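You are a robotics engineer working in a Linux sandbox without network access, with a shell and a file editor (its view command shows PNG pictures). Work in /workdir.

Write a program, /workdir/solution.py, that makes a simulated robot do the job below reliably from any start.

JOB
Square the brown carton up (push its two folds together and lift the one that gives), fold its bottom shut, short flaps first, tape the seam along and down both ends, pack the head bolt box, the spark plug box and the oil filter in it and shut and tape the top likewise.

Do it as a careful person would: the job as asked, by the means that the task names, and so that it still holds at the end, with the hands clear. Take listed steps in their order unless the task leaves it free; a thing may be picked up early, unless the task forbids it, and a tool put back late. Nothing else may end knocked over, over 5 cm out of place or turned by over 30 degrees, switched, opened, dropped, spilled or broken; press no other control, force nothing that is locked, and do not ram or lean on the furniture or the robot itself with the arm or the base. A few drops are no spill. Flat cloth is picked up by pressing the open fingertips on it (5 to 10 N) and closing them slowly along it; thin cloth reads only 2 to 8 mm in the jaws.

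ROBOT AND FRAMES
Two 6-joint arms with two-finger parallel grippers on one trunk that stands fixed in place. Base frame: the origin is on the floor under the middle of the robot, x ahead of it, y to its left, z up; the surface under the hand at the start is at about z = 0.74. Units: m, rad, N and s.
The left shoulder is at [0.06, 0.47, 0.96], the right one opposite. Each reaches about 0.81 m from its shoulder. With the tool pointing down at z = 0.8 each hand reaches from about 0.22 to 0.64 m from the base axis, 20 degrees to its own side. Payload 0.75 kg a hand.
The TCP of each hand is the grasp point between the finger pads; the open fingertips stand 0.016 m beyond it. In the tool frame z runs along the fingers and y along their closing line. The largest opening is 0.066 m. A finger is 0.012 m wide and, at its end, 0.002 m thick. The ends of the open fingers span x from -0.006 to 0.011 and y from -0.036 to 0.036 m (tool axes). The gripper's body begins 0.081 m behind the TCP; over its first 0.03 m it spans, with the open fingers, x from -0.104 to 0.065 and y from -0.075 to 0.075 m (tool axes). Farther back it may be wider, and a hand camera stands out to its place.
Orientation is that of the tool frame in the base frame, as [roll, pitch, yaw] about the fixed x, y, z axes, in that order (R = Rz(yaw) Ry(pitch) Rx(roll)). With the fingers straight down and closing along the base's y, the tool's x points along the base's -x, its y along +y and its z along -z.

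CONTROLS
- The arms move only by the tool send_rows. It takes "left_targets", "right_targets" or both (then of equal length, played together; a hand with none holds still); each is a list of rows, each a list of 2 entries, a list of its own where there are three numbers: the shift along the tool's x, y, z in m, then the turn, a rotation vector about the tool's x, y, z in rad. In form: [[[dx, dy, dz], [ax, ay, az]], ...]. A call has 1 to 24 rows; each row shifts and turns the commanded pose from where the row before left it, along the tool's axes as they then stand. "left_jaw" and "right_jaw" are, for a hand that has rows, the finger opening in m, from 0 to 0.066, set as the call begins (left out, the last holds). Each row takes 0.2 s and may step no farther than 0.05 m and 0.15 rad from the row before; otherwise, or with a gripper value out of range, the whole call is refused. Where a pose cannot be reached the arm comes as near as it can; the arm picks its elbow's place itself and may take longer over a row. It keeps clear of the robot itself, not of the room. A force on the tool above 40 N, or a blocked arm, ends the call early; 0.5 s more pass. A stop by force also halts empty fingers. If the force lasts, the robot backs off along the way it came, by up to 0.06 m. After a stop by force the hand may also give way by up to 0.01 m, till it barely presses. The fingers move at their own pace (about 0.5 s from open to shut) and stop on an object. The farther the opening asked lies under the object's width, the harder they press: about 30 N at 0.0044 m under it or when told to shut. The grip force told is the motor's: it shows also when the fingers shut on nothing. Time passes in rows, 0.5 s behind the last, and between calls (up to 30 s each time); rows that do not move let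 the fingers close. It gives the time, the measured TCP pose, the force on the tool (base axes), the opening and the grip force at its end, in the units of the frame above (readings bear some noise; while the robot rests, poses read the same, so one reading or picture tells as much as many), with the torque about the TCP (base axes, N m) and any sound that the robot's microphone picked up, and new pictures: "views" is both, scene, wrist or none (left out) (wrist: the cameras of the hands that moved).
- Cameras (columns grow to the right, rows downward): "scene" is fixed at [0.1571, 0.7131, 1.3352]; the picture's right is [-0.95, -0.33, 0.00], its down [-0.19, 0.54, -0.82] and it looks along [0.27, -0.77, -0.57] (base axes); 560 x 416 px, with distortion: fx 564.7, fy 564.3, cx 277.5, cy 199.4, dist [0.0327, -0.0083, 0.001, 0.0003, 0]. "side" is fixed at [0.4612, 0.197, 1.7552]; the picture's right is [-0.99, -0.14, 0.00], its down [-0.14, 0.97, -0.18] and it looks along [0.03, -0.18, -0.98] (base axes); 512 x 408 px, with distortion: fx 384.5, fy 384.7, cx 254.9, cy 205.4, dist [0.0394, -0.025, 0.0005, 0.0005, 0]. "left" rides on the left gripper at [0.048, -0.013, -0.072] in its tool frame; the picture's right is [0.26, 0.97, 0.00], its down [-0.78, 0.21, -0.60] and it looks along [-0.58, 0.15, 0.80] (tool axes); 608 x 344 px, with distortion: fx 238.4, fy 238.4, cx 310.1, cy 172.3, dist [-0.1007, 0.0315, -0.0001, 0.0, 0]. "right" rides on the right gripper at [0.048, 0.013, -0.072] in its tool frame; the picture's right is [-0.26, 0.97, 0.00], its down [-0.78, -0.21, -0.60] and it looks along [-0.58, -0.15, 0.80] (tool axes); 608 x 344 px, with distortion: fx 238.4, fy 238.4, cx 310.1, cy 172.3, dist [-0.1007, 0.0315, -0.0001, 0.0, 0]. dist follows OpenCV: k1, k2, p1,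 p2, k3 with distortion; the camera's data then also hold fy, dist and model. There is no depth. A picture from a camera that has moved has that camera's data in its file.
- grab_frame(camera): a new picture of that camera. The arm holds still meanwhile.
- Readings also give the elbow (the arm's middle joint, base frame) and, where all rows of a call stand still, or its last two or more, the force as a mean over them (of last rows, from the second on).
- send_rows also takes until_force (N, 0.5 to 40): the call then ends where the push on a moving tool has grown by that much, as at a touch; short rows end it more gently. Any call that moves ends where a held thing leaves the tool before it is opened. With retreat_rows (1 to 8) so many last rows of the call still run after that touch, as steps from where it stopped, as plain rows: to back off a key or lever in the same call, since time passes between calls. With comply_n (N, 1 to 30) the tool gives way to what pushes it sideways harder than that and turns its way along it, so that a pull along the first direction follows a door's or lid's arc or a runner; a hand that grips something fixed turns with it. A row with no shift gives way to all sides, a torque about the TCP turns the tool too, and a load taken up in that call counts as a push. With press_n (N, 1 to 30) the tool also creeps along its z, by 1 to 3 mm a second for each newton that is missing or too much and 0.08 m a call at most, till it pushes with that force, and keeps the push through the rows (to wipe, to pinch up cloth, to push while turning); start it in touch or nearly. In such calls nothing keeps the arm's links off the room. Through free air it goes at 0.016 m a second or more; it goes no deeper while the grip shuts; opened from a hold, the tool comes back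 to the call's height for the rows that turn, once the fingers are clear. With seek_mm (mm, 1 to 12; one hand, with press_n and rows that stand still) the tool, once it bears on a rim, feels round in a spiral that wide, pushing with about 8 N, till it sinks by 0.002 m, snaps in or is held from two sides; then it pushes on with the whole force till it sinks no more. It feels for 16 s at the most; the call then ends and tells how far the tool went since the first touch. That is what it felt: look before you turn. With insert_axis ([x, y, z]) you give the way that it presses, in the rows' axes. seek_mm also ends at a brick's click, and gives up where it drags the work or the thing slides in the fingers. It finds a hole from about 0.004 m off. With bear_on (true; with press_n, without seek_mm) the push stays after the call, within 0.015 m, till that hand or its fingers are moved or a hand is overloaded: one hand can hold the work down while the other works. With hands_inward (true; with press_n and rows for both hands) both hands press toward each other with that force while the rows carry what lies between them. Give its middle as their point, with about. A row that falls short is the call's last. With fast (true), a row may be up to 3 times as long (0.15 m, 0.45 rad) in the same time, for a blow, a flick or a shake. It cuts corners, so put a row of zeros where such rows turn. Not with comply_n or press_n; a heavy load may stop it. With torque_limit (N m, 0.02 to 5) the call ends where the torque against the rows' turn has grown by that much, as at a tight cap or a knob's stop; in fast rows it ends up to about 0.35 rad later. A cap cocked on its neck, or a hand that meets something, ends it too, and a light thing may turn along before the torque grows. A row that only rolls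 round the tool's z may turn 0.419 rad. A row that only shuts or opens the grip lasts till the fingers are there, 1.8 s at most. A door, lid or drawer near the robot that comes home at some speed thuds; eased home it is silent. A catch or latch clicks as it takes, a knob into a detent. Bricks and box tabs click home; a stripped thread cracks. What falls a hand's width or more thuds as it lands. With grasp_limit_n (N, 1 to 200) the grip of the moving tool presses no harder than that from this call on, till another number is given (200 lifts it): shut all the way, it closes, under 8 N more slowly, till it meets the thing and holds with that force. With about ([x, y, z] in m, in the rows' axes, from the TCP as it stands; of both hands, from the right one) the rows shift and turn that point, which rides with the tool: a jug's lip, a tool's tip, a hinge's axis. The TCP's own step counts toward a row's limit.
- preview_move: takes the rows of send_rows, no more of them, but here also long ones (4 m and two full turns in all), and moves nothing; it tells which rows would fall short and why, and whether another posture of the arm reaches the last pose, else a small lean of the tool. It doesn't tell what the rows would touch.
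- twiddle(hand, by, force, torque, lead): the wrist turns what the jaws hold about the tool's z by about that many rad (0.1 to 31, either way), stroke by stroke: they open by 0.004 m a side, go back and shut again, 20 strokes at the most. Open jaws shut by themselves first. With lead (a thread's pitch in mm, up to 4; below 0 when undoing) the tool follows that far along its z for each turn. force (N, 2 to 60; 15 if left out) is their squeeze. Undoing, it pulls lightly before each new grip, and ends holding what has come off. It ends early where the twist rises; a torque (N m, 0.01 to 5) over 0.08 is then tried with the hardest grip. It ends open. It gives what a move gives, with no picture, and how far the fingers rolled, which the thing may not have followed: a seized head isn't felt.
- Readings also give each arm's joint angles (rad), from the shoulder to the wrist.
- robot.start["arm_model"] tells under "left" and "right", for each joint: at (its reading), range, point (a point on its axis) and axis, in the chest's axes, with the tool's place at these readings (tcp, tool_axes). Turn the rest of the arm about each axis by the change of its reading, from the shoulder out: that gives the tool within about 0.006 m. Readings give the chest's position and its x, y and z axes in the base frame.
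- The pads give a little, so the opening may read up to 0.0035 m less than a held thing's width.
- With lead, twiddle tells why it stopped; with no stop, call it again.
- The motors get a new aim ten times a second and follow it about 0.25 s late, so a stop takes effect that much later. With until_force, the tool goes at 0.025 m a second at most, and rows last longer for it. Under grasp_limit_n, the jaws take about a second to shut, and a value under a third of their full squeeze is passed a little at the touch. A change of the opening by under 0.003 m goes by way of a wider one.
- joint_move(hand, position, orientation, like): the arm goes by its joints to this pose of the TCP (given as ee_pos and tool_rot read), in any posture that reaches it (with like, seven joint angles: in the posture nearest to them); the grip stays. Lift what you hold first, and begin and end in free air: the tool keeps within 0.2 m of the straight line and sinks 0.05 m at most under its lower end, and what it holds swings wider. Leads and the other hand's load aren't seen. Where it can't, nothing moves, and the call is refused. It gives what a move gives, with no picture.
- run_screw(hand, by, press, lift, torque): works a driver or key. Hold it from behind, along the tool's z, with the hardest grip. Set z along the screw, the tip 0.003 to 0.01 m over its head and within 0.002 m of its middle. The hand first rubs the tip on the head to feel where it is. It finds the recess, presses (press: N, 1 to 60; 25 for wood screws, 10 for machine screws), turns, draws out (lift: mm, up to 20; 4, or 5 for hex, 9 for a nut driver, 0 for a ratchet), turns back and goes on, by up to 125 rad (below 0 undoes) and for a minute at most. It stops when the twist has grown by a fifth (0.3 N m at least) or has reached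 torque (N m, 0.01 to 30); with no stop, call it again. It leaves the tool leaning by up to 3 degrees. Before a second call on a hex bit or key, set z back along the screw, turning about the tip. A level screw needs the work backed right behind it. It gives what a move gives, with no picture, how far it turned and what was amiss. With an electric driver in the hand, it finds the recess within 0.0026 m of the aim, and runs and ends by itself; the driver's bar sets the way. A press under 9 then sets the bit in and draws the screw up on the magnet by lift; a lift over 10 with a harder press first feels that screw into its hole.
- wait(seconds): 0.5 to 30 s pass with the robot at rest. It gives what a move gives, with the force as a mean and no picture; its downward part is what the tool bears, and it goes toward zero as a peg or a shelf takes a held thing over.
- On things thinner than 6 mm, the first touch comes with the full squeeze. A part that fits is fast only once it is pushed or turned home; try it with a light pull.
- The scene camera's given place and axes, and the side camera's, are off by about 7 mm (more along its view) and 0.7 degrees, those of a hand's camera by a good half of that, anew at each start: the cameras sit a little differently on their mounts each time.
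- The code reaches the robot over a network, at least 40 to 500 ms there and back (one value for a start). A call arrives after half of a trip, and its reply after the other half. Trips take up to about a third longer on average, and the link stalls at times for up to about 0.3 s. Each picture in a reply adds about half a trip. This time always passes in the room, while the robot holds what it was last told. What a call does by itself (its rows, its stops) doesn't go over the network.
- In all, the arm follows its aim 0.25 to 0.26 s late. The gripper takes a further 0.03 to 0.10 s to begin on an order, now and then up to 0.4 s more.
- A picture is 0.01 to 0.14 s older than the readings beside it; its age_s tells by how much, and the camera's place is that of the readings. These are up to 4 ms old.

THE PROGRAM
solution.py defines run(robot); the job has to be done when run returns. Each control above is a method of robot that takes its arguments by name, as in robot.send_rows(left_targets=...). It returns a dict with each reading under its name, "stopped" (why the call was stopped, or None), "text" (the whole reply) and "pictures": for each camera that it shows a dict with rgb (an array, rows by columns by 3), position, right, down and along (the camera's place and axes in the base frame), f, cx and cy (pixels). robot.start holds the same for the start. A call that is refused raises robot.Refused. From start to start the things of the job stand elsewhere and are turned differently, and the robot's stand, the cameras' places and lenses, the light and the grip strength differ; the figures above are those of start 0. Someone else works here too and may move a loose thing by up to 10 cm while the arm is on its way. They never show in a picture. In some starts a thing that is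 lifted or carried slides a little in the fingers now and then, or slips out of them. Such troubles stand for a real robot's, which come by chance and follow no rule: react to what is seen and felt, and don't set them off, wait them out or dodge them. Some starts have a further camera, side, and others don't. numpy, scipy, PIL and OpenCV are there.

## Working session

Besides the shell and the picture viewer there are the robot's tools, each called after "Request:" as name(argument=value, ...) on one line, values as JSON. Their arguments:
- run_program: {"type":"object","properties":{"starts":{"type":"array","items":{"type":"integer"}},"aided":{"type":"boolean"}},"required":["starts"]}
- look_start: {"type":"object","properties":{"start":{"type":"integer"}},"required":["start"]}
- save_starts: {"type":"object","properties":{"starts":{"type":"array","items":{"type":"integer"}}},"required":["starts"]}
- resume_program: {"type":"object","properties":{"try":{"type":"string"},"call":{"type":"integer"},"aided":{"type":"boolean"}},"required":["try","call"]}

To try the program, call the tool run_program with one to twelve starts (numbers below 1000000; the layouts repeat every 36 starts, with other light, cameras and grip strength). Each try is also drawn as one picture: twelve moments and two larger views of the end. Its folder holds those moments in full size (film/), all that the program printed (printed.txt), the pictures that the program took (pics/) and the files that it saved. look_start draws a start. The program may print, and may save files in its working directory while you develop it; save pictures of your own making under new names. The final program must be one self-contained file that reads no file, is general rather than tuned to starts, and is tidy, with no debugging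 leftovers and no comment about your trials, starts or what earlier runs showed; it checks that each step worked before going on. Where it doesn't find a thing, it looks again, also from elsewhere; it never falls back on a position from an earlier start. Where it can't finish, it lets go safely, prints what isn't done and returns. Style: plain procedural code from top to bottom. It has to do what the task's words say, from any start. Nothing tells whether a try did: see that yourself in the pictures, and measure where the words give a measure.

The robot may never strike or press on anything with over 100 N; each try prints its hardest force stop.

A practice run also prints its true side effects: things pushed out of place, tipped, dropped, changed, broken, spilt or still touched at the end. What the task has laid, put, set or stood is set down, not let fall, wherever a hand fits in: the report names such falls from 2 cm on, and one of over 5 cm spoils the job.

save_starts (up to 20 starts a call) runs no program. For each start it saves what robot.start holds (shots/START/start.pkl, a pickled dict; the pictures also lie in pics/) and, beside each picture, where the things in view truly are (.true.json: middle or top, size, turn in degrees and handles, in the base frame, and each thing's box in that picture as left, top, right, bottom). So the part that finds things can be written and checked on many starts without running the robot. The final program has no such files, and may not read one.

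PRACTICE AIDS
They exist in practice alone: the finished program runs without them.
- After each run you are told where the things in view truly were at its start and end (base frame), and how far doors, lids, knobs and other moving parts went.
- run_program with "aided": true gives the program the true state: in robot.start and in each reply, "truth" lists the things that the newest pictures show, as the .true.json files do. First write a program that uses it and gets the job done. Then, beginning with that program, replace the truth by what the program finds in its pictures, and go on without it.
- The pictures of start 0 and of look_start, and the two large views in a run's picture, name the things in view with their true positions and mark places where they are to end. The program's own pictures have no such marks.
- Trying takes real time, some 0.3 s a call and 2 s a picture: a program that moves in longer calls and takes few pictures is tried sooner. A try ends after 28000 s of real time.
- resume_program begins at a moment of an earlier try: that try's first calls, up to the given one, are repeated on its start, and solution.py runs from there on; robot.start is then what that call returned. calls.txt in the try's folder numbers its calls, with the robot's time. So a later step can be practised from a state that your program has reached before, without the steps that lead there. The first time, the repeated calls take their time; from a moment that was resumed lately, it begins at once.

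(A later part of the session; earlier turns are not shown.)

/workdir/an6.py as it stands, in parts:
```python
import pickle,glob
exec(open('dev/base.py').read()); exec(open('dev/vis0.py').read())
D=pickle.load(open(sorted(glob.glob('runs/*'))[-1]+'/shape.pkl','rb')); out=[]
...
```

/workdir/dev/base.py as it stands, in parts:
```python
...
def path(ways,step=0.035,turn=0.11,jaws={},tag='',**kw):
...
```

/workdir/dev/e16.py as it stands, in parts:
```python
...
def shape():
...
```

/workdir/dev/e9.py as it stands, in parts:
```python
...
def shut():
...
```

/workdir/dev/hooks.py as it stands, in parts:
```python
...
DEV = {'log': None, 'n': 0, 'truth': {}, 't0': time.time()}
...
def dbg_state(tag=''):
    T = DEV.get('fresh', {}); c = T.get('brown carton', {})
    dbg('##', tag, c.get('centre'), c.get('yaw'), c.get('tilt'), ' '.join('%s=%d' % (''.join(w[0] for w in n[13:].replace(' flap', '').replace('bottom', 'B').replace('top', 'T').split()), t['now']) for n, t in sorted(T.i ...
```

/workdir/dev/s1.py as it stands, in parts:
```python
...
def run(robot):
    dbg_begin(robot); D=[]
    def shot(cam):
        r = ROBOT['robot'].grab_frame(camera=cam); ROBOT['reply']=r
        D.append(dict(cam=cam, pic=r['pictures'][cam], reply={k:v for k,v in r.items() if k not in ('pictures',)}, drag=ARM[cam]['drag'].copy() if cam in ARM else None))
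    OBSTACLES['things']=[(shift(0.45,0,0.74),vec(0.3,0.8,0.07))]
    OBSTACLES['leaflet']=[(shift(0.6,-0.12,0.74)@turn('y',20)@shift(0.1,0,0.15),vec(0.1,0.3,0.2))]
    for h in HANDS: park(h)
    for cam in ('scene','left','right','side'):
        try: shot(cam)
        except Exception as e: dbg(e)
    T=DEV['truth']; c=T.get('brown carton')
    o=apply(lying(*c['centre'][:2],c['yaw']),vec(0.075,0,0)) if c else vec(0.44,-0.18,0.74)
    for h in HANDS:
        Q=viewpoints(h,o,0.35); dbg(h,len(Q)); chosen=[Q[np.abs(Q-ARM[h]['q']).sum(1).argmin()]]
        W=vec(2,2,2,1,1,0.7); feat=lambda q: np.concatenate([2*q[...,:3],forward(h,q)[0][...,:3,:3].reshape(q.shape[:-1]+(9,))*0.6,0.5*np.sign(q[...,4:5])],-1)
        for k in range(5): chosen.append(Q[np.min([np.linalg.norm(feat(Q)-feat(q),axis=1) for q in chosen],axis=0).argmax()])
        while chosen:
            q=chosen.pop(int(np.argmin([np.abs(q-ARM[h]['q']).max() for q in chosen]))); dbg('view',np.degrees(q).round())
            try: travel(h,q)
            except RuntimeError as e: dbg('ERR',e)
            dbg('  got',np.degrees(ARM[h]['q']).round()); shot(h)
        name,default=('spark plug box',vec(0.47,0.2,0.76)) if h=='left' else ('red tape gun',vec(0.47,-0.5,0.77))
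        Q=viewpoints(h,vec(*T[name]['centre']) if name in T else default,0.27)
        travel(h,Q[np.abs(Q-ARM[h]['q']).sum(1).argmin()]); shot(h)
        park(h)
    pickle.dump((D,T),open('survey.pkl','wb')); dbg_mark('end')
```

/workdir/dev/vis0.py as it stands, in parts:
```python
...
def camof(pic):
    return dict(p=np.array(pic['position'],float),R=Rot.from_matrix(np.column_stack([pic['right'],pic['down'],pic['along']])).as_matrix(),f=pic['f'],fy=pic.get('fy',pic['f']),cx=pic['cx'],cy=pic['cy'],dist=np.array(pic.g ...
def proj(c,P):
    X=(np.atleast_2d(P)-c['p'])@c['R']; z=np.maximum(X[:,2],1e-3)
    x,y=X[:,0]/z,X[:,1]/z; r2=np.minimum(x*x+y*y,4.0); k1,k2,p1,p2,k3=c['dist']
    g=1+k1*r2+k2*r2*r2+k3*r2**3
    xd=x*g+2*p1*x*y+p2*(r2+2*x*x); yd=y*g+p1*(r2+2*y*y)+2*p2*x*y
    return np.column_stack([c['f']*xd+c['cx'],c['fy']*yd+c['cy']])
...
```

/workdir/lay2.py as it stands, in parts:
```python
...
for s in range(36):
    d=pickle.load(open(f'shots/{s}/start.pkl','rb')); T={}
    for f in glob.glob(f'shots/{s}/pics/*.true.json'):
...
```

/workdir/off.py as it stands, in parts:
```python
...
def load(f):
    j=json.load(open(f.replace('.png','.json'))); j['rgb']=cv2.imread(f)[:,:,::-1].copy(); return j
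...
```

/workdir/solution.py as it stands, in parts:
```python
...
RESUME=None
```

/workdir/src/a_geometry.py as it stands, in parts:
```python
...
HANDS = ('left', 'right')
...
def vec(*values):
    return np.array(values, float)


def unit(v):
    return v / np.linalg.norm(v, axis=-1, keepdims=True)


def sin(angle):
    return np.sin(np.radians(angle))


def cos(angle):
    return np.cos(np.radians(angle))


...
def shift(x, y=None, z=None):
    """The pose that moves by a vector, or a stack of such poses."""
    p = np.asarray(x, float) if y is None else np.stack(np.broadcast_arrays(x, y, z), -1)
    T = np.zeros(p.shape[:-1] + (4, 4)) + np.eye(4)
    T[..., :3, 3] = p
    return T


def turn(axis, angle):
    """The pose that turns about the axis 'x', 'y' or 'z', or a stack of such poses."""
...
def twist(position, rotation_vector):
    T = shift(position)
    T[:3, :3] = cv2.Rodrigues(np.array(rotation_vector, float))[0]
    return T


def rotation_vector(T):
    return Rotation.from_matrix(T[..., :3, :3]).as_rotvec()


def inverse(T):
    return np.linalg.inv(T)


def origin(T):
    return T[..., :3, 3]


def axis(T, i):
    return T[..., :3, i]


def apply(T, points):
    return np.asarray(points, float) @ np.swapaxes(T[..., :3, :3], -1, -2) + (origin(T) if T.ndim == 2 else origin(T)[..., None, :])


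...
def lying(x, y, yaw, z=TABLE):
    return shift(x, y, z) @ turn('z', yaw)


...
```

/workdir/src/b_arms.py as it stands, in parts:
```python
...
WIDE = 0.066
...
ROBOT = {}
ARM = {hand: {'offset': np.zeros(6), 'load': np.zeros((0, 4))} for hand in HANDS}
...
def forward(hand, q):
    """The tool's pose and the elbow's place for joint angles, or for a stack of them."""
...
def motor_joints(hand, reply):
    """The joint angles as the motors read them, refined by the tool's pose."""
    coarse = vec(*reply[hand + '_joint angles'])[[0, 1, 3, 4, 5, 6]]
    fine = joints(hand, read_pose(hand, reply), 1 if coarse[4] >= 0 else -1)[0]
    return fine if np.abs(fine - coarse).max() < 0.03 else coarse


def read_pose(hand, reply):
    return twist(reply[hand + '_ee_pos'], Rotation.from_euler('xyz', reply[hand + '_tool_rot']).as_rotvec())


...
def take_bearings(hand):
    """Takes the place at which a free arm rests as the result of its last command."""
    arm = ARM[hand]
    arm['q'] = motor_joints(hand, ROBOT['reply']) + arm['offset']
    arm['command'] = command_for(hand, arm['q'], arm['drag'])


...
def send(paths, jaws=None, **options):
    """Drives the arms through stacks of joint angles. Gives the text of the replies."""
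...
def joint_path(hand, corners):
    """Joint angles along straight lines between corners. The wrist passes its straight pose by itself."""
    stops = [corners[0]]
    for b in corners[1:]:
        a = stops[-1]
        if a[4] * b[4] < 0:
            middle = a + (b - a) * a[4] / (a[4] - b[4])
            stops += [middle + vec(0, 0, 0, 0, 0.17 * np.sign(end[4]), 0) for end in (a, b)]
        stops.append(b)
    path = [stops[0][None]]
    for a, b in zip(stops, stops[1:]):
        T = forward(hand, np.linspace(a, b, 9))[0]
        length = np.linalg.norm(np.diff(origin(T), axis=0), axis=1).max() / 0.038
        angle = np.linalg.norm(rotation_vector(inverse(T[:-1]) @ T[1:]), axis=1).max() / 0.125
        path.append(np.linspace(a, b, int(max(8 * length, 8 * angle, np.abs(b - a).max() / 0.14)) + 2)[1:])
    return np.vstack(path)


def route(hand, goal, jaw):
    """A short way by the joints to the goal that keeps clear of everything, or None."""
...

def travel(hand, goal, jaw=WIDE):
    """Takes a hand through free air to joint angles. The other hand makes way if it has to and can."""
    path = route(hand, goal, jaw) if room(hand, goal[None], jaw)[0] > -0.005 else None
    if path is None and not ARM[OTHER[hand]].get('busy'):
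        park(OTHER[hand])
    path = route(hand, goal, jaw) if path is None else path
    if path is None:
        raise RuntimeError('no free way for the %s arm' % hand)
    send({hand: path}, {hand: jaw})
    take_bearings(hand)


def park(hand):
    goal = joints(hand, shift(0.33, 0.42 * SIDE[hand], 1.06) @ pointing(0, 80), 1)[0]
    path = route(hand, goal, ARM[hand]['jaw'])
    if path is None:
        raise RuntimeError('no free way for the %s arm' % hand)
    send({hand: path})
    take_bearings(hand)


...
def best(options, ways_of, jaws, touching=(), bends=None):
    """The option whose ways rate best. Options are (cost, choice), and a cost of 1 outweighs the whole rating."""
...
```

```bash
cd /workdir && python3 - <<'E'
s=open('src/b_arms.py').read()
s=s.replace('''def travel(hand, goal, jaw=WIDE):''','''def swing(hand, path, jaw):
    """Drives a free arm along a route. Rows cannot take the wrist through its straight pose, so that is a joint move."""
    arm = ARM[hand]
    for piece in np.split(path, np.flatnonzero(np.diff(path[:, 4] >= 0)) + 1):
        if piece[0, 4] * arm['q'][4] < 0:
            q = piece[0] - arm['offset']
            T = forward(hand, q)[0]
            ROBOT['reply'] = ROBOT['robot'].joint_move(
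                hand=hand, position=origin(T).tolist(), like=np.insert(q, 2, 0).tolist(),
                orientation=Rotation.from_matrix(T[:3, :3]).as_euler('xyz').tolist())
            arm.update(q=piece[0], command=T)
        send({hand: piece}, {hand: jaw})
    take_bearings(hand)


def travel(hand, goal, jaw=WIDE):''')
s=s.replace('''    send({hand: path}, {hand: jaw})
    take_bearings(hand)


def park''','''    swing(hand, path, jaw)


def park''')
s=s.replace('''    send({hand: path})
    take_bearings(hand)
''','''    swing(hand, path, ARM[hand]['jaw'])
''')
s=s.replace('''        path.append(np.linspace(a, b, int(max(8 * length, 8 * angle, np.abs(b - a).max() / 0.14)) + 2)[1:])
''','''        count = 1 if a[4] * b[4] < 0 else int(max(8 * length, 8 * angle, np.abs(b - a).max() / 0.14)) + 1
        path.append(np.linspace(a, b, count + 1)[1:])
''')
open('src/b_arms.py','w').write(s)
E
cat > off2.py <<'E'
import glob,pickle,json,sys,time
OFFLINE=True; RESUME=None
for _f_ in sorted(glob.glob('/workdir/src/*.py')): exec(compile(open(_f_).read(),_f_,'exec'))
exec(open('/workdir/dev/hooks.py').read())
np.set_printoptions(suppress=True,precision=3,linewidth=220)
def montage(ims,cols,scale=1,name='a'):
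    h=max(i.shape[0] for i in ims); w=max(i.shape[1] for i in ims); ims=[np.pad(i,((0,h-i.shape[0]),(0,w-i.shape[1]),(0,0))) for i in ims]
    ims+=[ims[0]*0]*(-len(ims)%cols); M=np.vstack([np.hstack(ims[i:i+cols]) for i in range(0,len(ims),cols)])
    cv2.imwrite(f'/workdir/v/{name}.png',cv2.resize(M[:,:,::-1],None,fx=scale,fy=scale,interpolation=cv2.INTER_AREA if scale<1 else cv2.INTER_CUBIC))
E
cat > t4.py <<'E'
exec(open('off2.py').read()); exec(open('dev/vis0.py').read().replace('Rot.','Rotation.'))
ims=[]
for f in sorted(glob.glob('runs/05[45]*/survey.pkl')):
    D,T=pickle.load(open(f,'rb')); c=T['brown carton']; C=lying(*c['centre'][:2],c['yaw'])
    for cam in ('scene','left','right'):
        o=''
        for d in [d for d in D if d['cam']==cam][:3]:
            k=camof(d['pic']); im=d['pic']['rgb']
            def med(P):
                uv=proj(k,P).round().astype(int); ok=(uv>=0).all(1)&(uv[:,0]<im.shape[1])&(uv[:,1]<im.shape[0]); v=im[uv[ok,1],uv[ok,0]].astype(float); v=v[v.max(1)>90]
                return np.median(v,0) if len(v)>5 else np.full(3,np.nan)
            a=med(apply(C,[[u,v,0.01] for u in np.linspace(-0.06,0.2,12) for v in np.linspace(-0.08,0.08,8)])); b=med(apply(C,[[u,0.16,0] for u in np.linspace(-0.15,0.15,30)]+[[-0.14,v,0] for v in np.linspace(-0.05,0.15,20)]))
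            o+=' | %s %s lrg %.2f lgb %.2f'%(a.round(),b.round(),np.log(a[0]/a[1]*b[1]/b[0]),np.log(a[1]/a[2]*b[2]/b[1]))
        print(f[9:16],cam[:1],o.replace('. ',' ').replace('.]',']'))
    ims+=[[d for d in D if d['cam']==cam][-1]['pic']['rgb'] for cam in ('left','right')]
montage(ims,4,0.68)
E
python3 t4.py
```

```text
start24 s  | [190 160 119] [230 228 214] lrg 0.17 lgb 0.23
start24 l  | [202 169 127] [235 231 217] lrg 0.16 lgb 0.22 | [199 167 123] [239 234 218] lrg 0.15 lgb 0.23 | [201 168 125] [218 214 198] lrg 0.16 lgb 0.22
start24 r  | [202 170 126] [238 234 217] lrg 0.16 lgb 0.22 | [197 165 122] [232 227 206] lrg 0.16 lgb 0.20 | [199 166 123] [208 174 131] lrg 0.01 lgb 0.01
start14 s  | [228 184 132] [255 253 231] lrg 0.21 lgb 0.24
start14 l  | [nan nan nan] [255 254 224] lrg nan lgb nan | [234 182 124] [255 252 216] lrg 0.24 lgb 0.23 | [254 201 139] [255 255 230] lrg 0.23 lgb 0.27
start14 r  | [218 176 129] [229 188 140] lrg 0.02 lgb 0.02 | [210 169 123] [220 184 140] lrg 0.04 lgb 0.04 | [218 175 127] [246 239 221] lrg 0.19 lgb 0.24
start20 s  | [156 127  95] [184 176 166] lrg 0.16 lgb 0.23
start20 l  | [nan nan nan] [234 229 221] lrg nan lgb nan | [199 164 126] [225 217 205] lrg 0.16 lgb 0.21 | [192 159 120] [203 172 135] lrg 0.02 lgb 0.04
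start20 r  | [197 164 126] [228 224 214] lrg 0.17 lgb 0.22 | [176 147 111] [219 214 202] lrg 0.16 lgb 0.22 | [239 200 155] [255 255 255] lrg 0.18 lgb 0.25
start21 s  | [210 171 120] [249 239 212] lrg 0.16 lgb 0.23
start21 l  | [nan nan nan] [201 205 202] lrg nan lgb nan | [200 163 113] [235 224 196] lrg 0.16 lgb 0.23 | [184 149 103] [215 206 176] lrg 0.17 lgb 0.21
start21 r  | [213 172 121] [224 182 128] lrg 0.00 lgb 0.01 | [204 165 115] [245 235 208] lrg 0.17 lgb 0.24 | [217 176 123] [238 228 200] lrg 0.17 lgb 0.23
start3/ s  | [238 189 133] [255 255 236] lrg 0.23 lgb 0.28
start3/ l  | [nan nan nan] [228 221 196] lrg nan lgb nan | [192 157 110] [230 221 195] lrg 0.16 lgb 0.23 | [206 169 118] [226 218 193] lrg 0.16 lgb 0.24
start3/ r  | [191 157 111] [222 214 192] lrg 0.16 lgb 0.24 | [175 144 101] [214 207 185] lrg 0.16 lgb 0.24 | [180 148 105] [220 212 192] lrg 0.16 lgb 0.24
start31 s  | [161 126  82] [195 181 151] lrg 0.17 lgb 0.24
start31 l  | [nan nan nan] [208 192 166] lrg nan lgb nan | [168 131  88] [200 186 162] lrg 0.18 lgb 0.25 | [166 131  88] [190 175 154] lrg 0.15 lgb 0.27
start31 r  | [176 143  96] [204 196 168] lrg 0.17 lgb 0.24 | [162 131  87] [203 193 166] lrg 0.16 lgb 0.26 | [189 153 104] [226 215 186] lrg 0.16 lgb 0.24
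start9/ s  | [198 162 112] [234 228 202] lrg 0.17 lgb 0.25
start9/ l  | [nan nan nan] [247 240 208] lrg nan lgb nan | [168 136  91] [194 188 161] lrg 0.18 lgb 0.25 | [192 156 106] [221 214 184] lrg 0.18 lgb 0.24
start9/ r  | [176 146 102] [180 152 107] lrg 0.01 lgb 0.01 | [182 152 105] [224 222 196] lrg 0.17 lgb 0.25 | [171 142  99] [199 196 172] lrg 0.17 lgb 0.23
```

View /workdir/v/a.png

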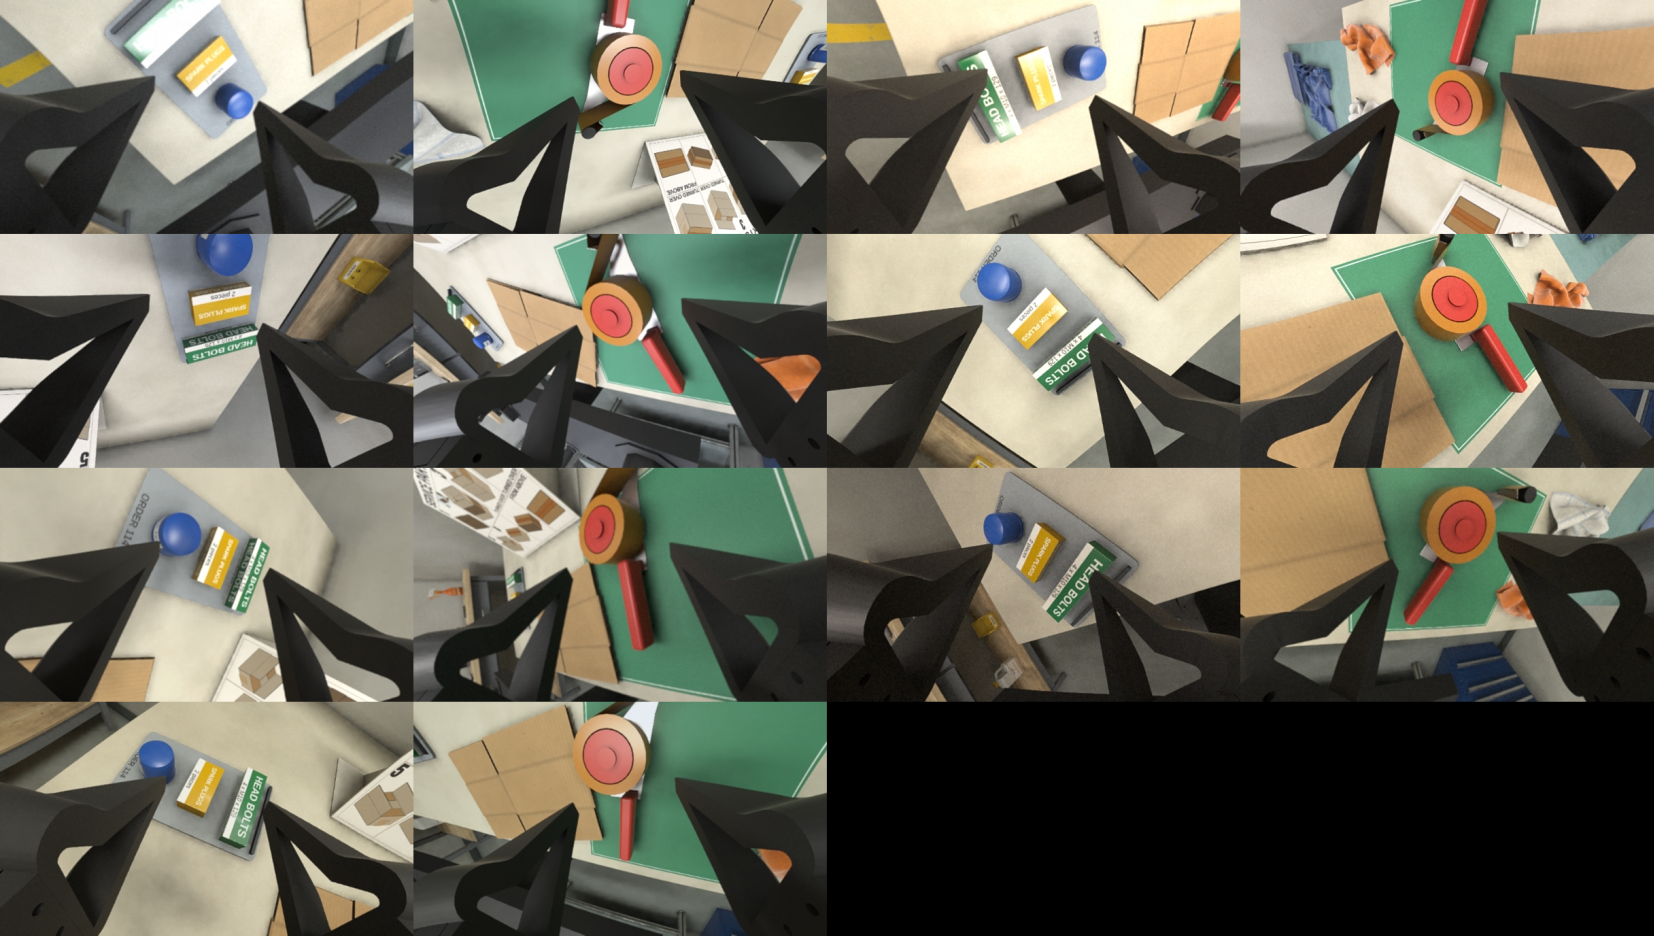

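```bash
cd /workdir && cat > t4.py <<'E'
exec(open('off2.py').read()); exec(open('dev/vis0.py').read().replace('Rot.','Rotation.'))
ims=[]
for s,cam in ((0,'scene'),(1,'scene'),(15,'scene'),(29,'scene'),(26,'scene'),(8,'scene')):
    d=pickle.load(open(f'shots/{s}/start.pkl','rb')); pic=d['pictures'][cam]; T={t['name']:t for t in json.load(open(f'shots/{s}/pics/000_scene.true.json'))['things']}
    u,v=proj(camof(pic),vec(*T['spark plug box']['centre']))[0].astype(int); im=np.pad(pic['rgb'],((100,100),(100,100),(0,0)))[v+20:v+180,u:u+200]; ims.append(im); print(s,T['spark plug box']['yaw'])
montage(ims,3,2.6)
E
python3 t4.py
```

```text
0 -105.0
1 174.0
15 135.0
29 2.0
26 64.0
8 -136.0
```

View /workdir/v/a.png

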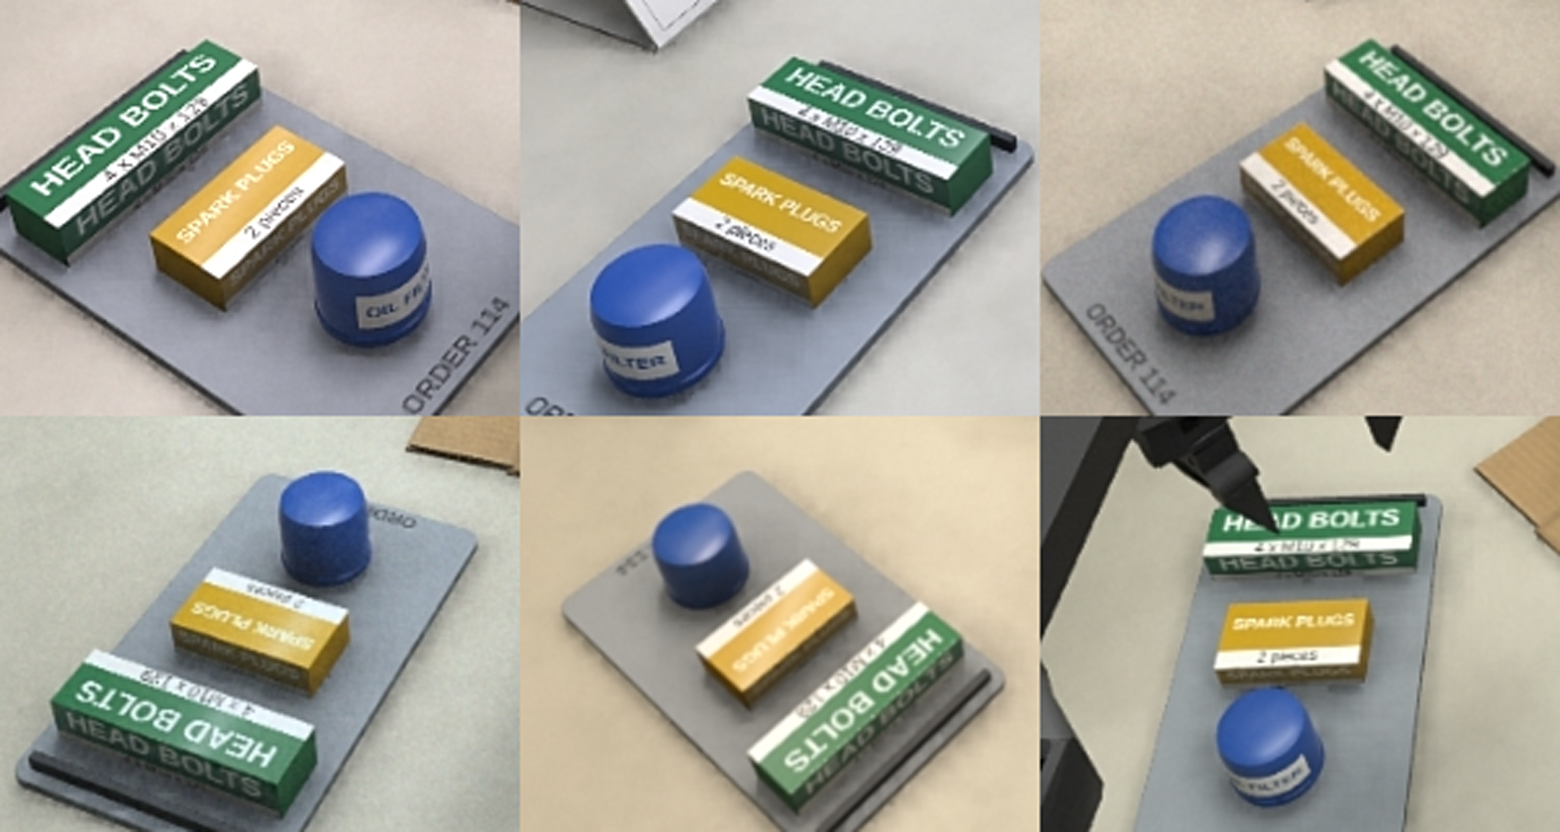

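```bash
cd /workdir && cat > src/c_vision.py <<'E'
# ---------------------------------------------------------------- seeing
#
# A shape is a list of parts (colour, corners): prisms whose corners are two equal rings, one after the other.
# It is found by sliding it over the colour in the pictures and then fitting its outline to their edges.

CAMERA = {}


def take(name):
    """A new picture with its camera's data."""
    reply = ROBOT['robot'].grab_frame(camera=name)
    picture = reply['pictures'][name]
    given = shift(picture['position'])
    given[:3, :3] = Rotation.from_matrix(np.column_stack([picture['right'], picture['down'], picture['along']])).as_matrix()
    camera = CAMERA.setdefault(name, {'correction': np.zeros(6), 'tints': []})
    view = {'name': name, 'rgb': picture['rgb'], 'mount': given, 'colours': {},
            'focus': vec(picture['f'], picture.get('fy', picture['f'])), 'centre': vec(picture['cx'], picture['cy']),
            'dist': np.array(picture.get('dist', np.zeros(5)), float)}
    if name in HANDS:
        view.update(q=motor_joints(name, reply), mount=inverse(read_pose(name, reply)) @ given)
    pixels = picture['rgb'][::3, ::3].reshape(-1, 3) + 8.0
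    tint = np.log(pixels / pixels[:, 1:2])
    pale = (pixels.min(1) > 110) & (pixels.max(1) < 261) & (np.abs(tint[:, 0] - 0.03) < 0.09) & (np.abs(tint[:, 2] + 0.1) < 0.13)
    if len(camera['tints']) < 7 and pale.sum() > 200:
        camera['tints'].append(np.median(tint[pale & (pixels[:, 1] >= np.median(pixels[pale, 1]))], axis=0))
    dbg_view(view)
    return view


def eye(view, offset=None, correction=None):
    """The pose of a view's camera, by the calibration in use or the one given."""
    name = view['name']
    correction = CAMERA[name]['correction'] if correction is None else correction
    T = view['mount'] @ twist(correction[:3], correction[3:])
    return forward(name, view['q'] + (ARM[name]['offset'] if offset is None else offset))[0] @ T if name in HANDS else T


def flatten(T, points):
    """Points as directions from a camera at T."""
    local = (points - origin(T)) @ T[:3, :3]
    return local[..., :2] / np.maximum(local[..., 2:], 0.01)


def distort(view, xy):
    k1, k2, p1, p2, k3 = view['dist']
    x, y = xy[..., 0], xy[..., 1]
    r2 = np.minimum(x * x + y * y, 4.0)
    bent = xy * (1 + r2 * (k1 + r2 * (k2 + r2 * k3)))[..., None]
    bent += np.stack([2 * p1 * x * y + p2 * (r2 + 2 * x * x), p1 * (r2 + 2 * y * y) + 2 * p2 * x * y], -1)
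    return bent * view['focus'] + view['centre']


def colour(view, name):
    """How much each pixel has of a colour, from 0 to about 1. 'robot' is what is dark and grey."""
    if name not in view['colours']:
        tints = CAMERA[view['name']]['tints'] or [vec(0.03, 0, -0.1)]
        rgb = (cv2.GaussianBlur(view['rgb'].astype(np.float32), (0, 0), 0.7) + 8) / np.exp(np.median(tints, axis=0)).astype(np.float32)
        r, g, b = np.moveaxis(rgb / np.percentile(rgb[::4, ::4, 1], 92), -1, 0)
        rg, gb = np.log(r / g), np.log(g / b)
        recipes = {
            'robot': lambda: (g < 0.5) & (np.abs(rg) + np.abs(gb) < 0.2 + 0.02 / g),
            'brown': lambda: np.minimum(rg / 0.15, gb / 0.21) * np.clip(g / 0.1 - 1, 0, 1),
            'tape': lambda: np.minimum((rg - 0.19) / 0.12, (gb - 0.27) / 0.15),
            'orange': lambda: (rg + gb - 0.5) / 0.4 * np.clip(rg / 0.15, 0, 1),
            'red': lambda: (rg - 1.2 * gb - 0.05) / 0.5,
            'yellow': lambda: (g - b) / 0.55 * np.clip((gb - 0.3) / 0.2, 0, 1) * np.clip((0.5 - rg) / 0.15, 0, 1),
            'green': lambda: (g - r - 0.03) / 0.3 * np.clip((gb + 0.08) / 0.1, 0, 1),
            'blue': lambda: np.minimum((-rg - gb - 0.4) / 0.5, (-gb - 0.2) / 0.2),
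            'white': lambda: np.minimum(np.minimum(r, g), b) / 1.2}
        view['colours'][name] = np.clip(recipes[name](), 0, 1).astype(np.float32)
    return view['colours'][name]


def sample(view, name, pixels, outside=0.0):
    return map_coordinates(colour(view, name), np.moveaxis(pixels[..., ::-1], -1, 0), order=1, cval=outside)


def seen_as(view, name, points):
    """How much of a colour shows at points, and whether they can be seen."""
    pixels = distort(view, flatten(eye(view), points))
    return sample(view, name, pixels), 1 - sample(view, 'robot', pixels, 1.0)


def block(T, half):
    return apply(T, np.array([[x, y, z] for z in (-1, 1) for x, y in ((-1, -1), (1, -1), (1, 1), (-1, 1))]) * half)


def drum(T, radii, heights):
    around = np.arange(0, 360, 18)
    return apply(T, np.vstack([np.column_stack([r * cos(around), r * sin(around), np.full(len(around), z)]) for r, z in zip(radii, heights)]))


def probes(shape):
    """Points (colour, places, weight) inside a shape's parts and round those that are flat."""
    found = []
    for name in sorted({name for name, _ in shape}):
        inner, outer = [], []
        for corners in [corners for other, corners in shape if other == name]:
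            rings = corners.reshape(2, -1, 3)
            flat = np.linalg.norm(rings[0, 0] - rings[1, 0]) < 1e-4
            if len(corners) == 8:
                rings = np.concatenate([rings + (np.roll(rings, -1, 1) - rings) * part for part in (0, 1 / 3, 2 / 3)], 1)
            rim = rings.reshape(-1, 3) if np.linalg.norm(rings[0, 0] - rings[1, 0]) > 0.01 else rings.mean(0)
            middle = corners.mean(0)
            inner += [middle + (rim - middle) * 0.87, middle + (rim[::2] - middle) * 0.45]
            if flat and name != 'white':
                outer.append(middle + (rim - middle) * 1.25)
        found.append((name, np.vstack(inner), 0.3 if name == 'white' else 1.0))
        if outer:
            found.append((name, np.vstack(outer), -0.7))
    return found


def match(points, poses, views):
    """How well the probe points agree with the pictures at each of a stack of poses."""
    total = np.zeros(len(poses))
    for name, places, weight in points:
        for view in views:
            value, visible = seen_as(view, name, apply(poses, places))
            total += weight * (value * visible + 0.3 * (1 - visible) * (weight > 0)).mean(-1) / len(views)
    return total


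def search(shape, views, guess, reach, yaws, step):
    """The place and turn on the table (x, y, yaw) near a guess at which a shape, given about the origin, matches best."""
    points = probes(shape)
    x, y = np.meshgrid(*[np.arange(-r, r + step / 2, step) + g for g, r in zip(guess, np.broadcast_to(reach, 2))])
    places = np.column_stack([x.ravel(), y.ravel()])
    if len(places) > 150:
        name, inside, _ = points[0]
        hub = [(name, inside.mean(0) + (inside[::4] - inside.mean(0)) * 0.3, 1)]
        likely = np.max([match(hub, lying(*places.T, guess[2] + yaw, 0), views) for yaw in yaws[::max(1, len(yaws) // 6)]], axis=0)
        places = places[np.argsort(-likely + np.linalg.norm(places - guess[:2], axis=1) * 0.05)[:150 + len(places) // 20]]
    tries = np.array([(x, y, guess[2] + yaw) for x, y in places for yaw in yaws])
    spacing = vec(step, step, np.ptp(yaws) / max(len(yaws) - 1, 1))
    for keep in (12, 6, 3, 1):
        marks = match(points, lying(*tries.T, 0), views) - 0.1 * np.linalg.norm(tries[:, :2] - guess[:2], axis=1)
        leaders = tries[np.argsort(-marks)[:keep]]
        spacing = spacing / 2
        tries = (leaders[:, None] + np.array(list(product((-1, 0, 1), repeat=3))) * spacing).reshape(-1, 3)
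    return leaders[0]


def outline(shape, view, T, reach):
    """Where the pictured edges lie near the outline of a shape.

    Gives the corner numbers and share along them of the outline's points that have an edge, the edges' pixels,
    and how many points could have had one.
    """
    flat = flatten(T, np.vstack([corners for _, corners in shape]))
    height, width = view['rgb'].shape[:2]
    pad = 150
    plain = flat * view['focus'] + view['centre'] + pad
    starts = np.cumsum([0] + [len(corners) for _, corners in shape])
    found, expected = [np.zeros((0, 5))], 0
    for name in {name for name, _ in shape}:
        canvas = np.zeros((2 * (height + 2 * pad), 2 * (width + 2 * pad)), np.uint8)
        sides = []
        for (other, _), first, last in zip(shape, starts, starts[1:]):
            if other == name:
                hull = first + cv2.convexHull(plain[first:last].astype(np.float32), returnPoints=False)[:, 0]
                cv2.fillConvexPoly(canvas, np.clip(plain[hull] * 32, -4e5, 4e5).astype(np.int32), 1, shift=4)
                for i, j in zip(hull, np.roll(hull, -1)):
                    length = np.linalg.norm(plain[j] - plain[i])
                    count = min(int(length / 5 + 0.6), 60)
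                    sides += [(i, j, (k + 0.5) / count) for k in range(count)]
        if not sides:
            continue
        sides = np.array(sides)
        i, j, share = sides[:, 0].astype(int), sides[:, 1].astype(int), sides[:, 2:]
        corners = np.vstack([corners for _, corners in shape])
        here, ahead = [flatten(T, corners[i] + (corners[j] - corners[i]) * (share + more)) for more in (0, 0.01)]
        outward = unit(ahead - here + 1e-12)[:, ::-1] * vec(1, -1)
        beside = (here * view['focus'] + view['centre'] + pad)[:, None] + outward[:, None] * vec(1.2, 4)[:, None]
        rim = map_coordinates(canvas, 2 * np.moveaxis(beside[..., ::-1], -1, 0), order=0, cval=1).max(1) == 0
        steps = np.arange(-reach - 4, reach + 4.1, 0.5)
        lines = distort(view, here[rim, None] + outward[rim, None] * steps[:, None] / view['focus'])
        values = sample(view, name, lines)
        hidden = sample(view, 'robot', lines, 1.0) > 0.5
        drop = (values[:, 2:-14] + values[:, 4:-12] + values[:, 6:-10] - values[:, 10:-6] - values[:, 12:-4] - values[:, 14:-2]) / 3
        k = np.argmax(drop * (1 - 0.4 * np.abs(steps[8:-8]) / reach), axis=1)
        rows = np.arange(len(k))[:, None]
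        window = k[:, None] + np.arange(2, 16)
        fall = np.maximum(-np.diff(values[rows, window], axis=1), 0) ** 2 + 1e-9
        along = (fall * (steps[window[:, 1:]] - 0.25)).sum(1) / fall.sum(1)
        good = (drop[rows[:, 0], k] > (0.12 if name == 'white' else 0.2)) & ~hidden[rows, window[:, [0, 1, -2, -1]]].any(1)
        expected += (good | ~hidden[:, len(steps) // 2 - 8:len(steps) // 2 + 9].any(1)).sum()
        found.append(np.column_stack([sides[rim], distort(view, here[rim] + outward[rim] * along[:, None] / view['focus'])])[good])
    found = np.vstack(found)
    return found[:, 0].astype(int), found[:, 1].astype(int), found[:, 2:3], found[:, 3:], expected


def misses(shape, views, eyes, edges):
    """By how many pixels the edges found miss the shape's outline, view by view."""
    corners = np.vstack([corners for _, corners in shape])
    errors = []
    for view, T, (i, j, share, pixels, _) in zip(views, eyes, edges):
        here, ahead = [distort(view, flatten(T, corners[i] + (corners[j] - corners[i]) * (share + more))) for more in (0, 0.01)]
        along, off = unit(ahead - here + 1e-9), pixels - here
        errors.append(off[:, 0] * along[:, 1] - off[:, 1] * along[:, 0])
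    return errors


def fit(shape_of, views, guess, spread, reaches=(10, 6, 3, 3), eyes_of=None, start=None):
    """The figures near a guess whose shape fits the pictures best.

    Also gives their standard errors and the share of the visible outline that was met.
    """
    guess, spread = np.array(guess, float), np.array(spread, float)
    fixed = [eye(view) for view in views]
    eyes_of = eyes_of or (lambda figures: fixed)
    z = np.zeros(len(guess)) if start is None else (start - guess) / spread
    for reach in reaches:
        figures = guess + spread * z
        shape = shape_of(figures)
        edges = [outline(shape, view, T, reach) for view, T in zip(views, eyes_of(figures))]
        scale = max(reach / 4, 0.8)

        def residuals(z):
            error = np.concatenate(misses(shape_of(guess + spread * z), views, eyes_of(guess + spread * z), edges))
            return np.r_[np.sign(error) * np.sqrt(np.log1p((error / scale) ** 2)) * 0.7, z]

        solved = least_squares(residuals, z, diff_step=None, max_nfev=8, ftol=1e-3)
        z = solved.x
    figures = guess + spread * z
    met = (np.abs(np.concatenate(misses(shape_of(figures), views, eyes_of(figures), edges))) < 2).sum()
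    doubt = spread * np.sqrt(np.diag(np.linalg.inv(solved.jac.T @ solved.jac)))
    dbg_fit(shape_of(figures), views, eyes_of(figures), edges)
    return figures, doubt, met / max(sum(edge[-1] for edge in edges), 25)


E
cat > src/d_things.py <<'E'
# ---------------------------------------------------------------- the things
#
# The carton's frame lies in the middle of its four walls: x runs along the seam, z toward the flaps that are uppermost.
# Its flaps are listed as those at -x, +x, -y and +y; their angles are 0 in line with the wall and 90 when shut.

LONG, SHORT, WALL, FLAP, CARD = 0.22, 0.15, 0.101, 0.075, 0.004
ON_FLAPS, ON_BOTTOM = 0.1258, 0.0527
GOODS = {'head bolt box': ('green', vec(0.138, 0.04, 0.03)),
         'spark plug box': ('yellow', vec(0.09, 0.048, 0.026)),
         'oil filter': ('blue', vec(0.056, 0.056, 0.054))}
BOARD = 0.008

# The gun's frame, as it lies: x from the handle to the head, z up from its side plate.
GUN_HEIGHT = 0.029
GRIP = vec(-0.10, -0.017, 0)
ROLL = vec(0.035, 0.008, 0)
ROLLER = vec(0.1415, -0.05, 0)
ROLLER_RADIUS = 0.0125


def carton_shape(T, square=90, upper=(0, 0, 0, 0), lower=(0, 0, 0, 0)):
    """`square` is the angle between the walls at the corner at -x, -y."""
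    slant = vec(cos(square), sin(square), 0) * SHORT / 2
    walls = (shift(-LONG / 2, 0, 0) @ turn('z', square + 180), shift(LONG / 2, 0, 0) @ turn('z', square),
             shift(-slant), shift(slant) @ turn('z', 180))
    shape = []
    for k, wall in enumerate(walls):
        length, hinge, gap = (SHORT, 0.047, 0.004) if k < 2 else (LONG, 0.0505, 0.001)
        middle = T @ wall @ shift(0, -CARD / 2, 0)
        shape.append(('brown', block(middle, vec(length / 2, CARD / 2, hinge))))
        for way, angle in ((1, upper[k]), (-1, lower[k])):
            flap = middle @ shift(0, 0, way * hinge) @ turn('x', -way * angle) @ shift(0, 0, way * FLAP / 2)
            shape.append(('brown', block(flap, vec(length / 2 - gap, CARD / 2, FLAP / 2))))
    return [(name, corners[[0, 1, 5, 4, 3, 2, 6, 7]]) for name, corners in shape]


def on_its_side(x, y, yaw, square):
    """The carton's frame when it lies on the long wall whose middle is at x, y, with its bottom flaps at -y."""
    return lying(x, y, yaw) @ shift(SHORT / 2 * cos(square), 0, CARD + SHORT / 2 * sin(square)) @ turn('x', 90)


def tube_shape(figures):
    return carton_shape(on_its_side(*figures), figures[3])


def flat_shape(figures):
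    return tube_shape(list(figures) + [2])


def good_shape(name, T):
    """The can, or the printed top of a box, for a frame in the middle of its foot."""
    paint, (length, width, height) = GOODS[name]
    if paint == 'blue':
        return [(paint, drum(T, (0.028, 0.0255), (0, height - 0.006))), (paint, drum(T, (0.0255, 0.015), (height - 0.006, height - 0.001)))]
    return [(paint, block(T @ shift(0, 0.16 * width, height), vec(length / 2, 0.34 * width, 0))),
            ('white', block(T @ shift(0, -0.34 * width, height), vec(length / 2, 0.16 * width, 0)))]


def gun_shape(T):
    return [('red', block(T @ shift(-0.094, -0.017, 0), vec(0.058, 0.014, 0.011))),
            ('red', drum(T @ shift(ROLL), (0.037, 0.037), (0.027, 0.027)))]


E
cat >> dev/hooks.py <<'E'
def dbg_view(view): DEV.setdefault('views', []).append({k: v for k, v in view.items() if k != 'colours'})
def dbg_draw(shape, view, T, edge, k=2):
    im = cv2.resize(view['rgb'], None, fx=k, fy=k, interpolation=cv2.INTER_CUBIC)
    for _, c in shape:
        n = len(c) // 2
        for i, j in [(a + o, (a + 1) % n + o) for o in (0, n) for a in range(n)] + ([(a, a + n) for a in range(n)] if n == 4 else []):
            P = np.linspace(c[i], c[j], 8)
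            if (((P - origin(T)) @ axis(T, 2)) > 0.02).all():
                cv2.polylines(im, [np.clip((distort(view, flatten(T, P)) + 0.5) * k * 16 - 8, -1e5, 1e5).astype(np.int32)], False, (0, 255, 255), 1, cv2.LINE_AA, 4)
    if edge is not None:
        for p, e in zip(edge[3], misses(shape, [view], [T], [edge])[0]): cv2.circle(im, tuple(((p + 0.5) * k).astype(int).tolist()), 2, (0, 0, 255) if abs(e) < 2 else (255, 0, 0), -1)
    return im
def dbg_fit(shape, views, eyes, edges): DEV['fit'] = (shape, views, eyes, edges)
def dbg_ims(k=2):
    shape, views, eyes, edges = DEV['fit']
    return [dbg_draw(shape, *a, k) for a in zip(views, eyes, edges)]
E
cat > t5.py <<'E'
exec(open('off2.py').read())
class Fake:
    def grab_frame(s,camera): return dict(s.d['reply'],pictures={camera:s.d['pic']})
def load(f):
    D,T=pickle.load(open(f,'rb')); CAMERA.clear(); F=ROBOT['robot']=Fake(); V=[]
    for h in HANDS: ARM[h]['offset']=np.zeros(6)
    for d in D: F.d=d; V.append(take(d['cam']))
    return V,T
def calibrate(views,place):
    names=sorted({v['name'] for v in views})
    starts=[]
    def split(x): return {n:(x[3+12*k:9+12*k],x[9+12*k:15+12*k]) for k,n in enumerate(names)}
    spread=np.r_[0.03,0.03,5,np.concatenate([np.r_[vec(0.02,0.02,0.02,0.04,0.04,0.06),[0.004]*3,[0.007]*3] if n in HANDS else np.r_[[1e-3]*6,0.007,0.007,0.012,[0.012]*3] for n in names])]
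    eyes=lambda x:[eye(v,*split(x)[v['name']]) for v in views]
    x,doubt,share=fit(lambda x:flat_shape(x[:3]),views,np.r_[place,np.zeros(12*len(names))],spread,(30,20,12,6,3,3),eyes)
    for n,(o,c) in split(x).items():
        CAMERA[n]['correction']=c
        if n in HANDS: ARM[n]['offset']=o
    return x[:3],doubt,share
if __name__=='__main__':
  for f in sorted(glob.glob('runs/05[45]*/survey.pkl'))[::-1]:
    V,T=load(f); c=T['brown carton']; t=time.time()
    p=search(flat_shape((0,0,0)),V[:3],vec(0.43,-0.12,-90),(0.18,0.2),np.arange(-45,46,9),0.02); t1=time.time()-t
    views=[v for v in V if v['name']!='side']
    x,doubt,share=calibrate(views,p)
    print(f[9:16],'search',p-vec(*c['centre'][:2],c['yaw']),'cal',x-vec(*c['centre'][:2],c['yaw']),round(share,2),'%.1f %.1f s'%(t1,time.time()-t))
    for h in HANDS: print('   ',h,(ARM[h]['offset']*1000).round(),(CAMERA[h]['correction']*1000).round(1))
    print('    ',[(len(e),round(float(np.median(np.abs(e))),1)) for e in misses(*DEV['fit']) if len(e)])
  montage(dbg_ims()[:12],3,0.45)
E
python3 t5.py
```

```text
Traceback (most recent call last):
  File "/workdir/t5.py", line 22, in <module>
    V,T=load(f); c=T['brown carton']; t=time.time()
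        ~~~~^^^
  File "/workdir/t5.py", line 7, in load
    for d in D: F.d=d; V.append(take(d['cam']))
                                ~~~~^^^^^^^^^^
  File "/workdir/src/c_vision.py", line 20, in take
    view.update(q=motor_joints(name, reply), mount=inverse(read_pose(name, reply)) @ given)
                  ~~~~~~~~~~~~^^^^^^^^^^^^^
  File "/workdir/src/b_arms.py", line 99, in motor_joints
    coarse = vec(*reply[hand + '_joint angles'])[[0, 1, 3, 4, 5, 6]]
                  ~~~~~^^^^^^^^^^^^^^^^^^^^^^^^
KeyError: 'left_joint angles'
```

View /workdir/v/a.png

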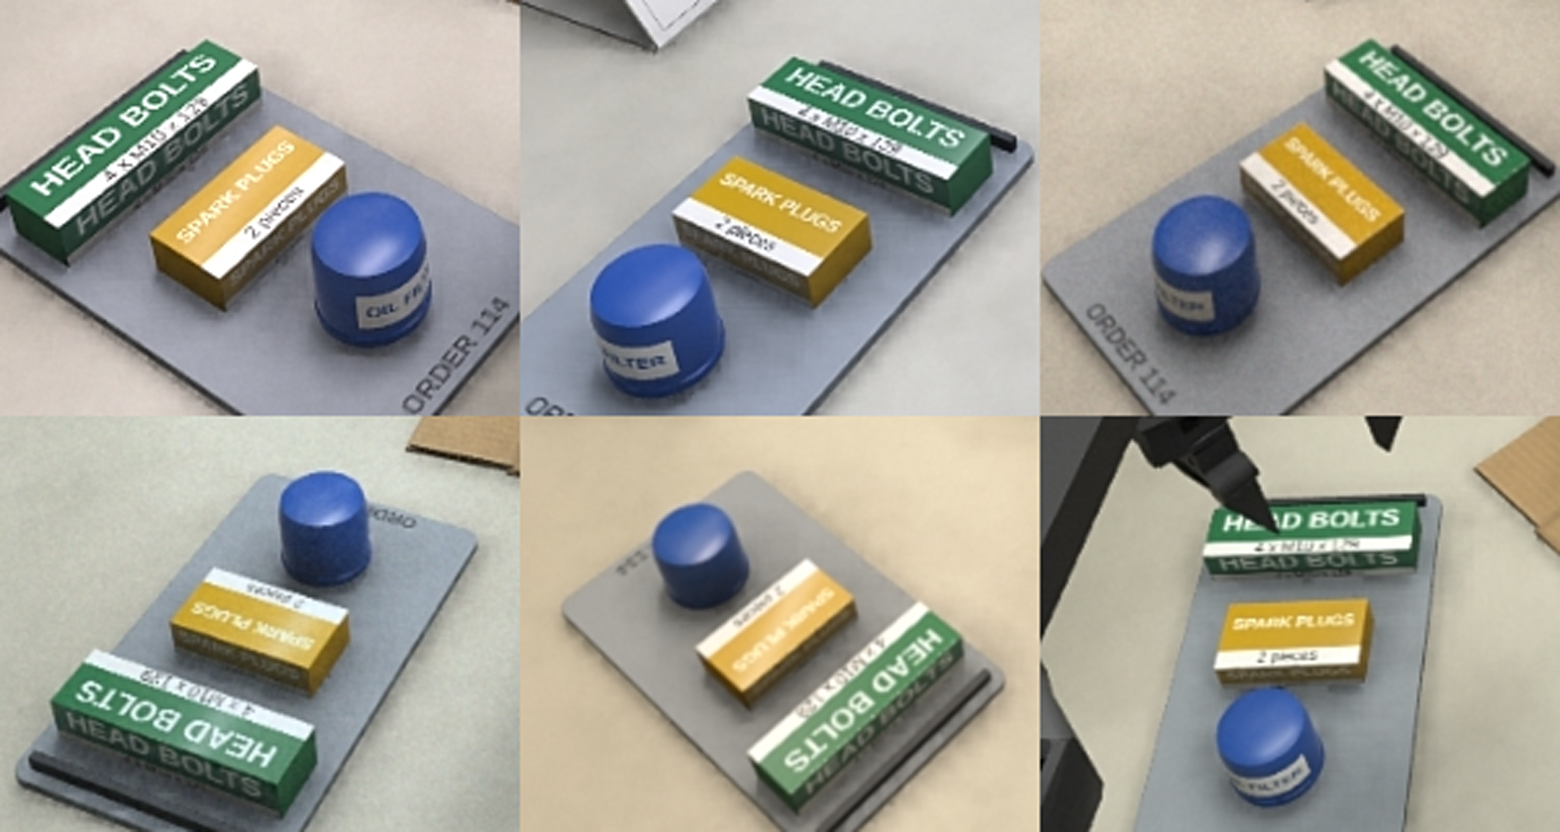

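```bash
cd /workdir && cat > t4.py <<'E'
exec(open('off2.py').read())
D,T=pickle.load(open('runs/055_start9/survey.pkl','rb')); print({k:v for k,v in D[5]['reply'].items() if k!='truth'})
for s in (0,9,24,31):
    d=pickle.load(open(f'shots/{s}/start.pkl','rb'))
    for h in HANDS:
        p=d['pictures'][h]; G=shift(p['position']); G[:3,:3]=np.column_stack([p['right'],p['down'],p['along']]); M=inverse(read_pose(h,d))@G
        print(s,h,np.round(origin(M)*1000,2),np.round(np.degrees(rotation_vector(M)),2),p['f'],p['cx'],p['cy'],p['dist'][:2])
E
python3 t4.py
```

```text
{'stopped': None, 'text': 'taken', 'taken': ''}
0 left [ 46.81 -12.8  -72.36] [-31.17 -23.94  72.41] 238.4 310.1 172.3 [-0.101  0.032]
0 right [ 47.34  13.26 -72.54] [-25.75 -33.31 100.81] 238.4 310.1 172.3 [-0.101  0.032]
9 left [ 47.24 -12.36 -72.34] [-31.18 -23.92  72.4 ] 238.4 310.1 172.3 [-0.101  0.032]
9 right [ 47.63  13.5  -72.66] [-25.7  -33.33 100.77] 238.4 310.1 172.3 [-0.101  0.032]
24 left [ 48.7  -13.53 -72.42] [-31.09 -23.95  72.47] 238.4 310.1 172.3 [-0.101  0.032]
24 right [ 48.3   11.81 -72.42] [-25.66 -33.38 100.88] 238.4 310.1 172.3 [-0.101  0.032]
31 left [ 48.93 -12.71 -72.35] [-31.23 -24.08  72.54] 238.4 310.1 172.3 [-0.101  0.032]
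31 right [ 48.89  12.15 -72.77] [-25.76 -33.4  100.86] 238.4 310.1 172.3 [-0.101  0.032]
```

```bash
cd /workdir && cat > t4.py <<'E'
exec(open('off2.py').read())
for s in (0,24):
    D,T=pickle.load(open(f'runs/007_start{s}/fric.pkl','rb'))
    for h in HANDS:
        M=[]
        for d in D:
            if d['h']!=h: continue
            p=d['pic']; G=shift(p['position']); G[:3,:3]=np.column_stack([p['right'],p['down'],p['along']]); P=shift(d['meas'][0]); P[:3,:3]=d['meas'][1]; m=inverse(P)@G; M.append(np.r_[origin(m)*1000,np.degrees(rotation_vector(m))])
        print(s,h,np.mean(M,0),np.std(M,0))
E
python3 t4.py
```

```text
0 left [ 47.655 -12.463 -72.069 -31.193 -23.961  72.419] [0.492 0.648 0.191 0.048 0.047 0.036]
0 right [ 48.01   12.786 -72.385 -25.71  -33.365 100.762] [0.481 0.708 0.169 0.059 0.044 0.034]
24 left [ 48.315 -13.345 -72.235 -31.132 -23.984  72.507] [0.854 0.648 0.214 0.044 0.054 0.033]
24 right [ 48.494  12.542 -72.751 -25.683 -33.406 100.863] [0.577 0.628 0.171 0.052 0.058 0.027]
```

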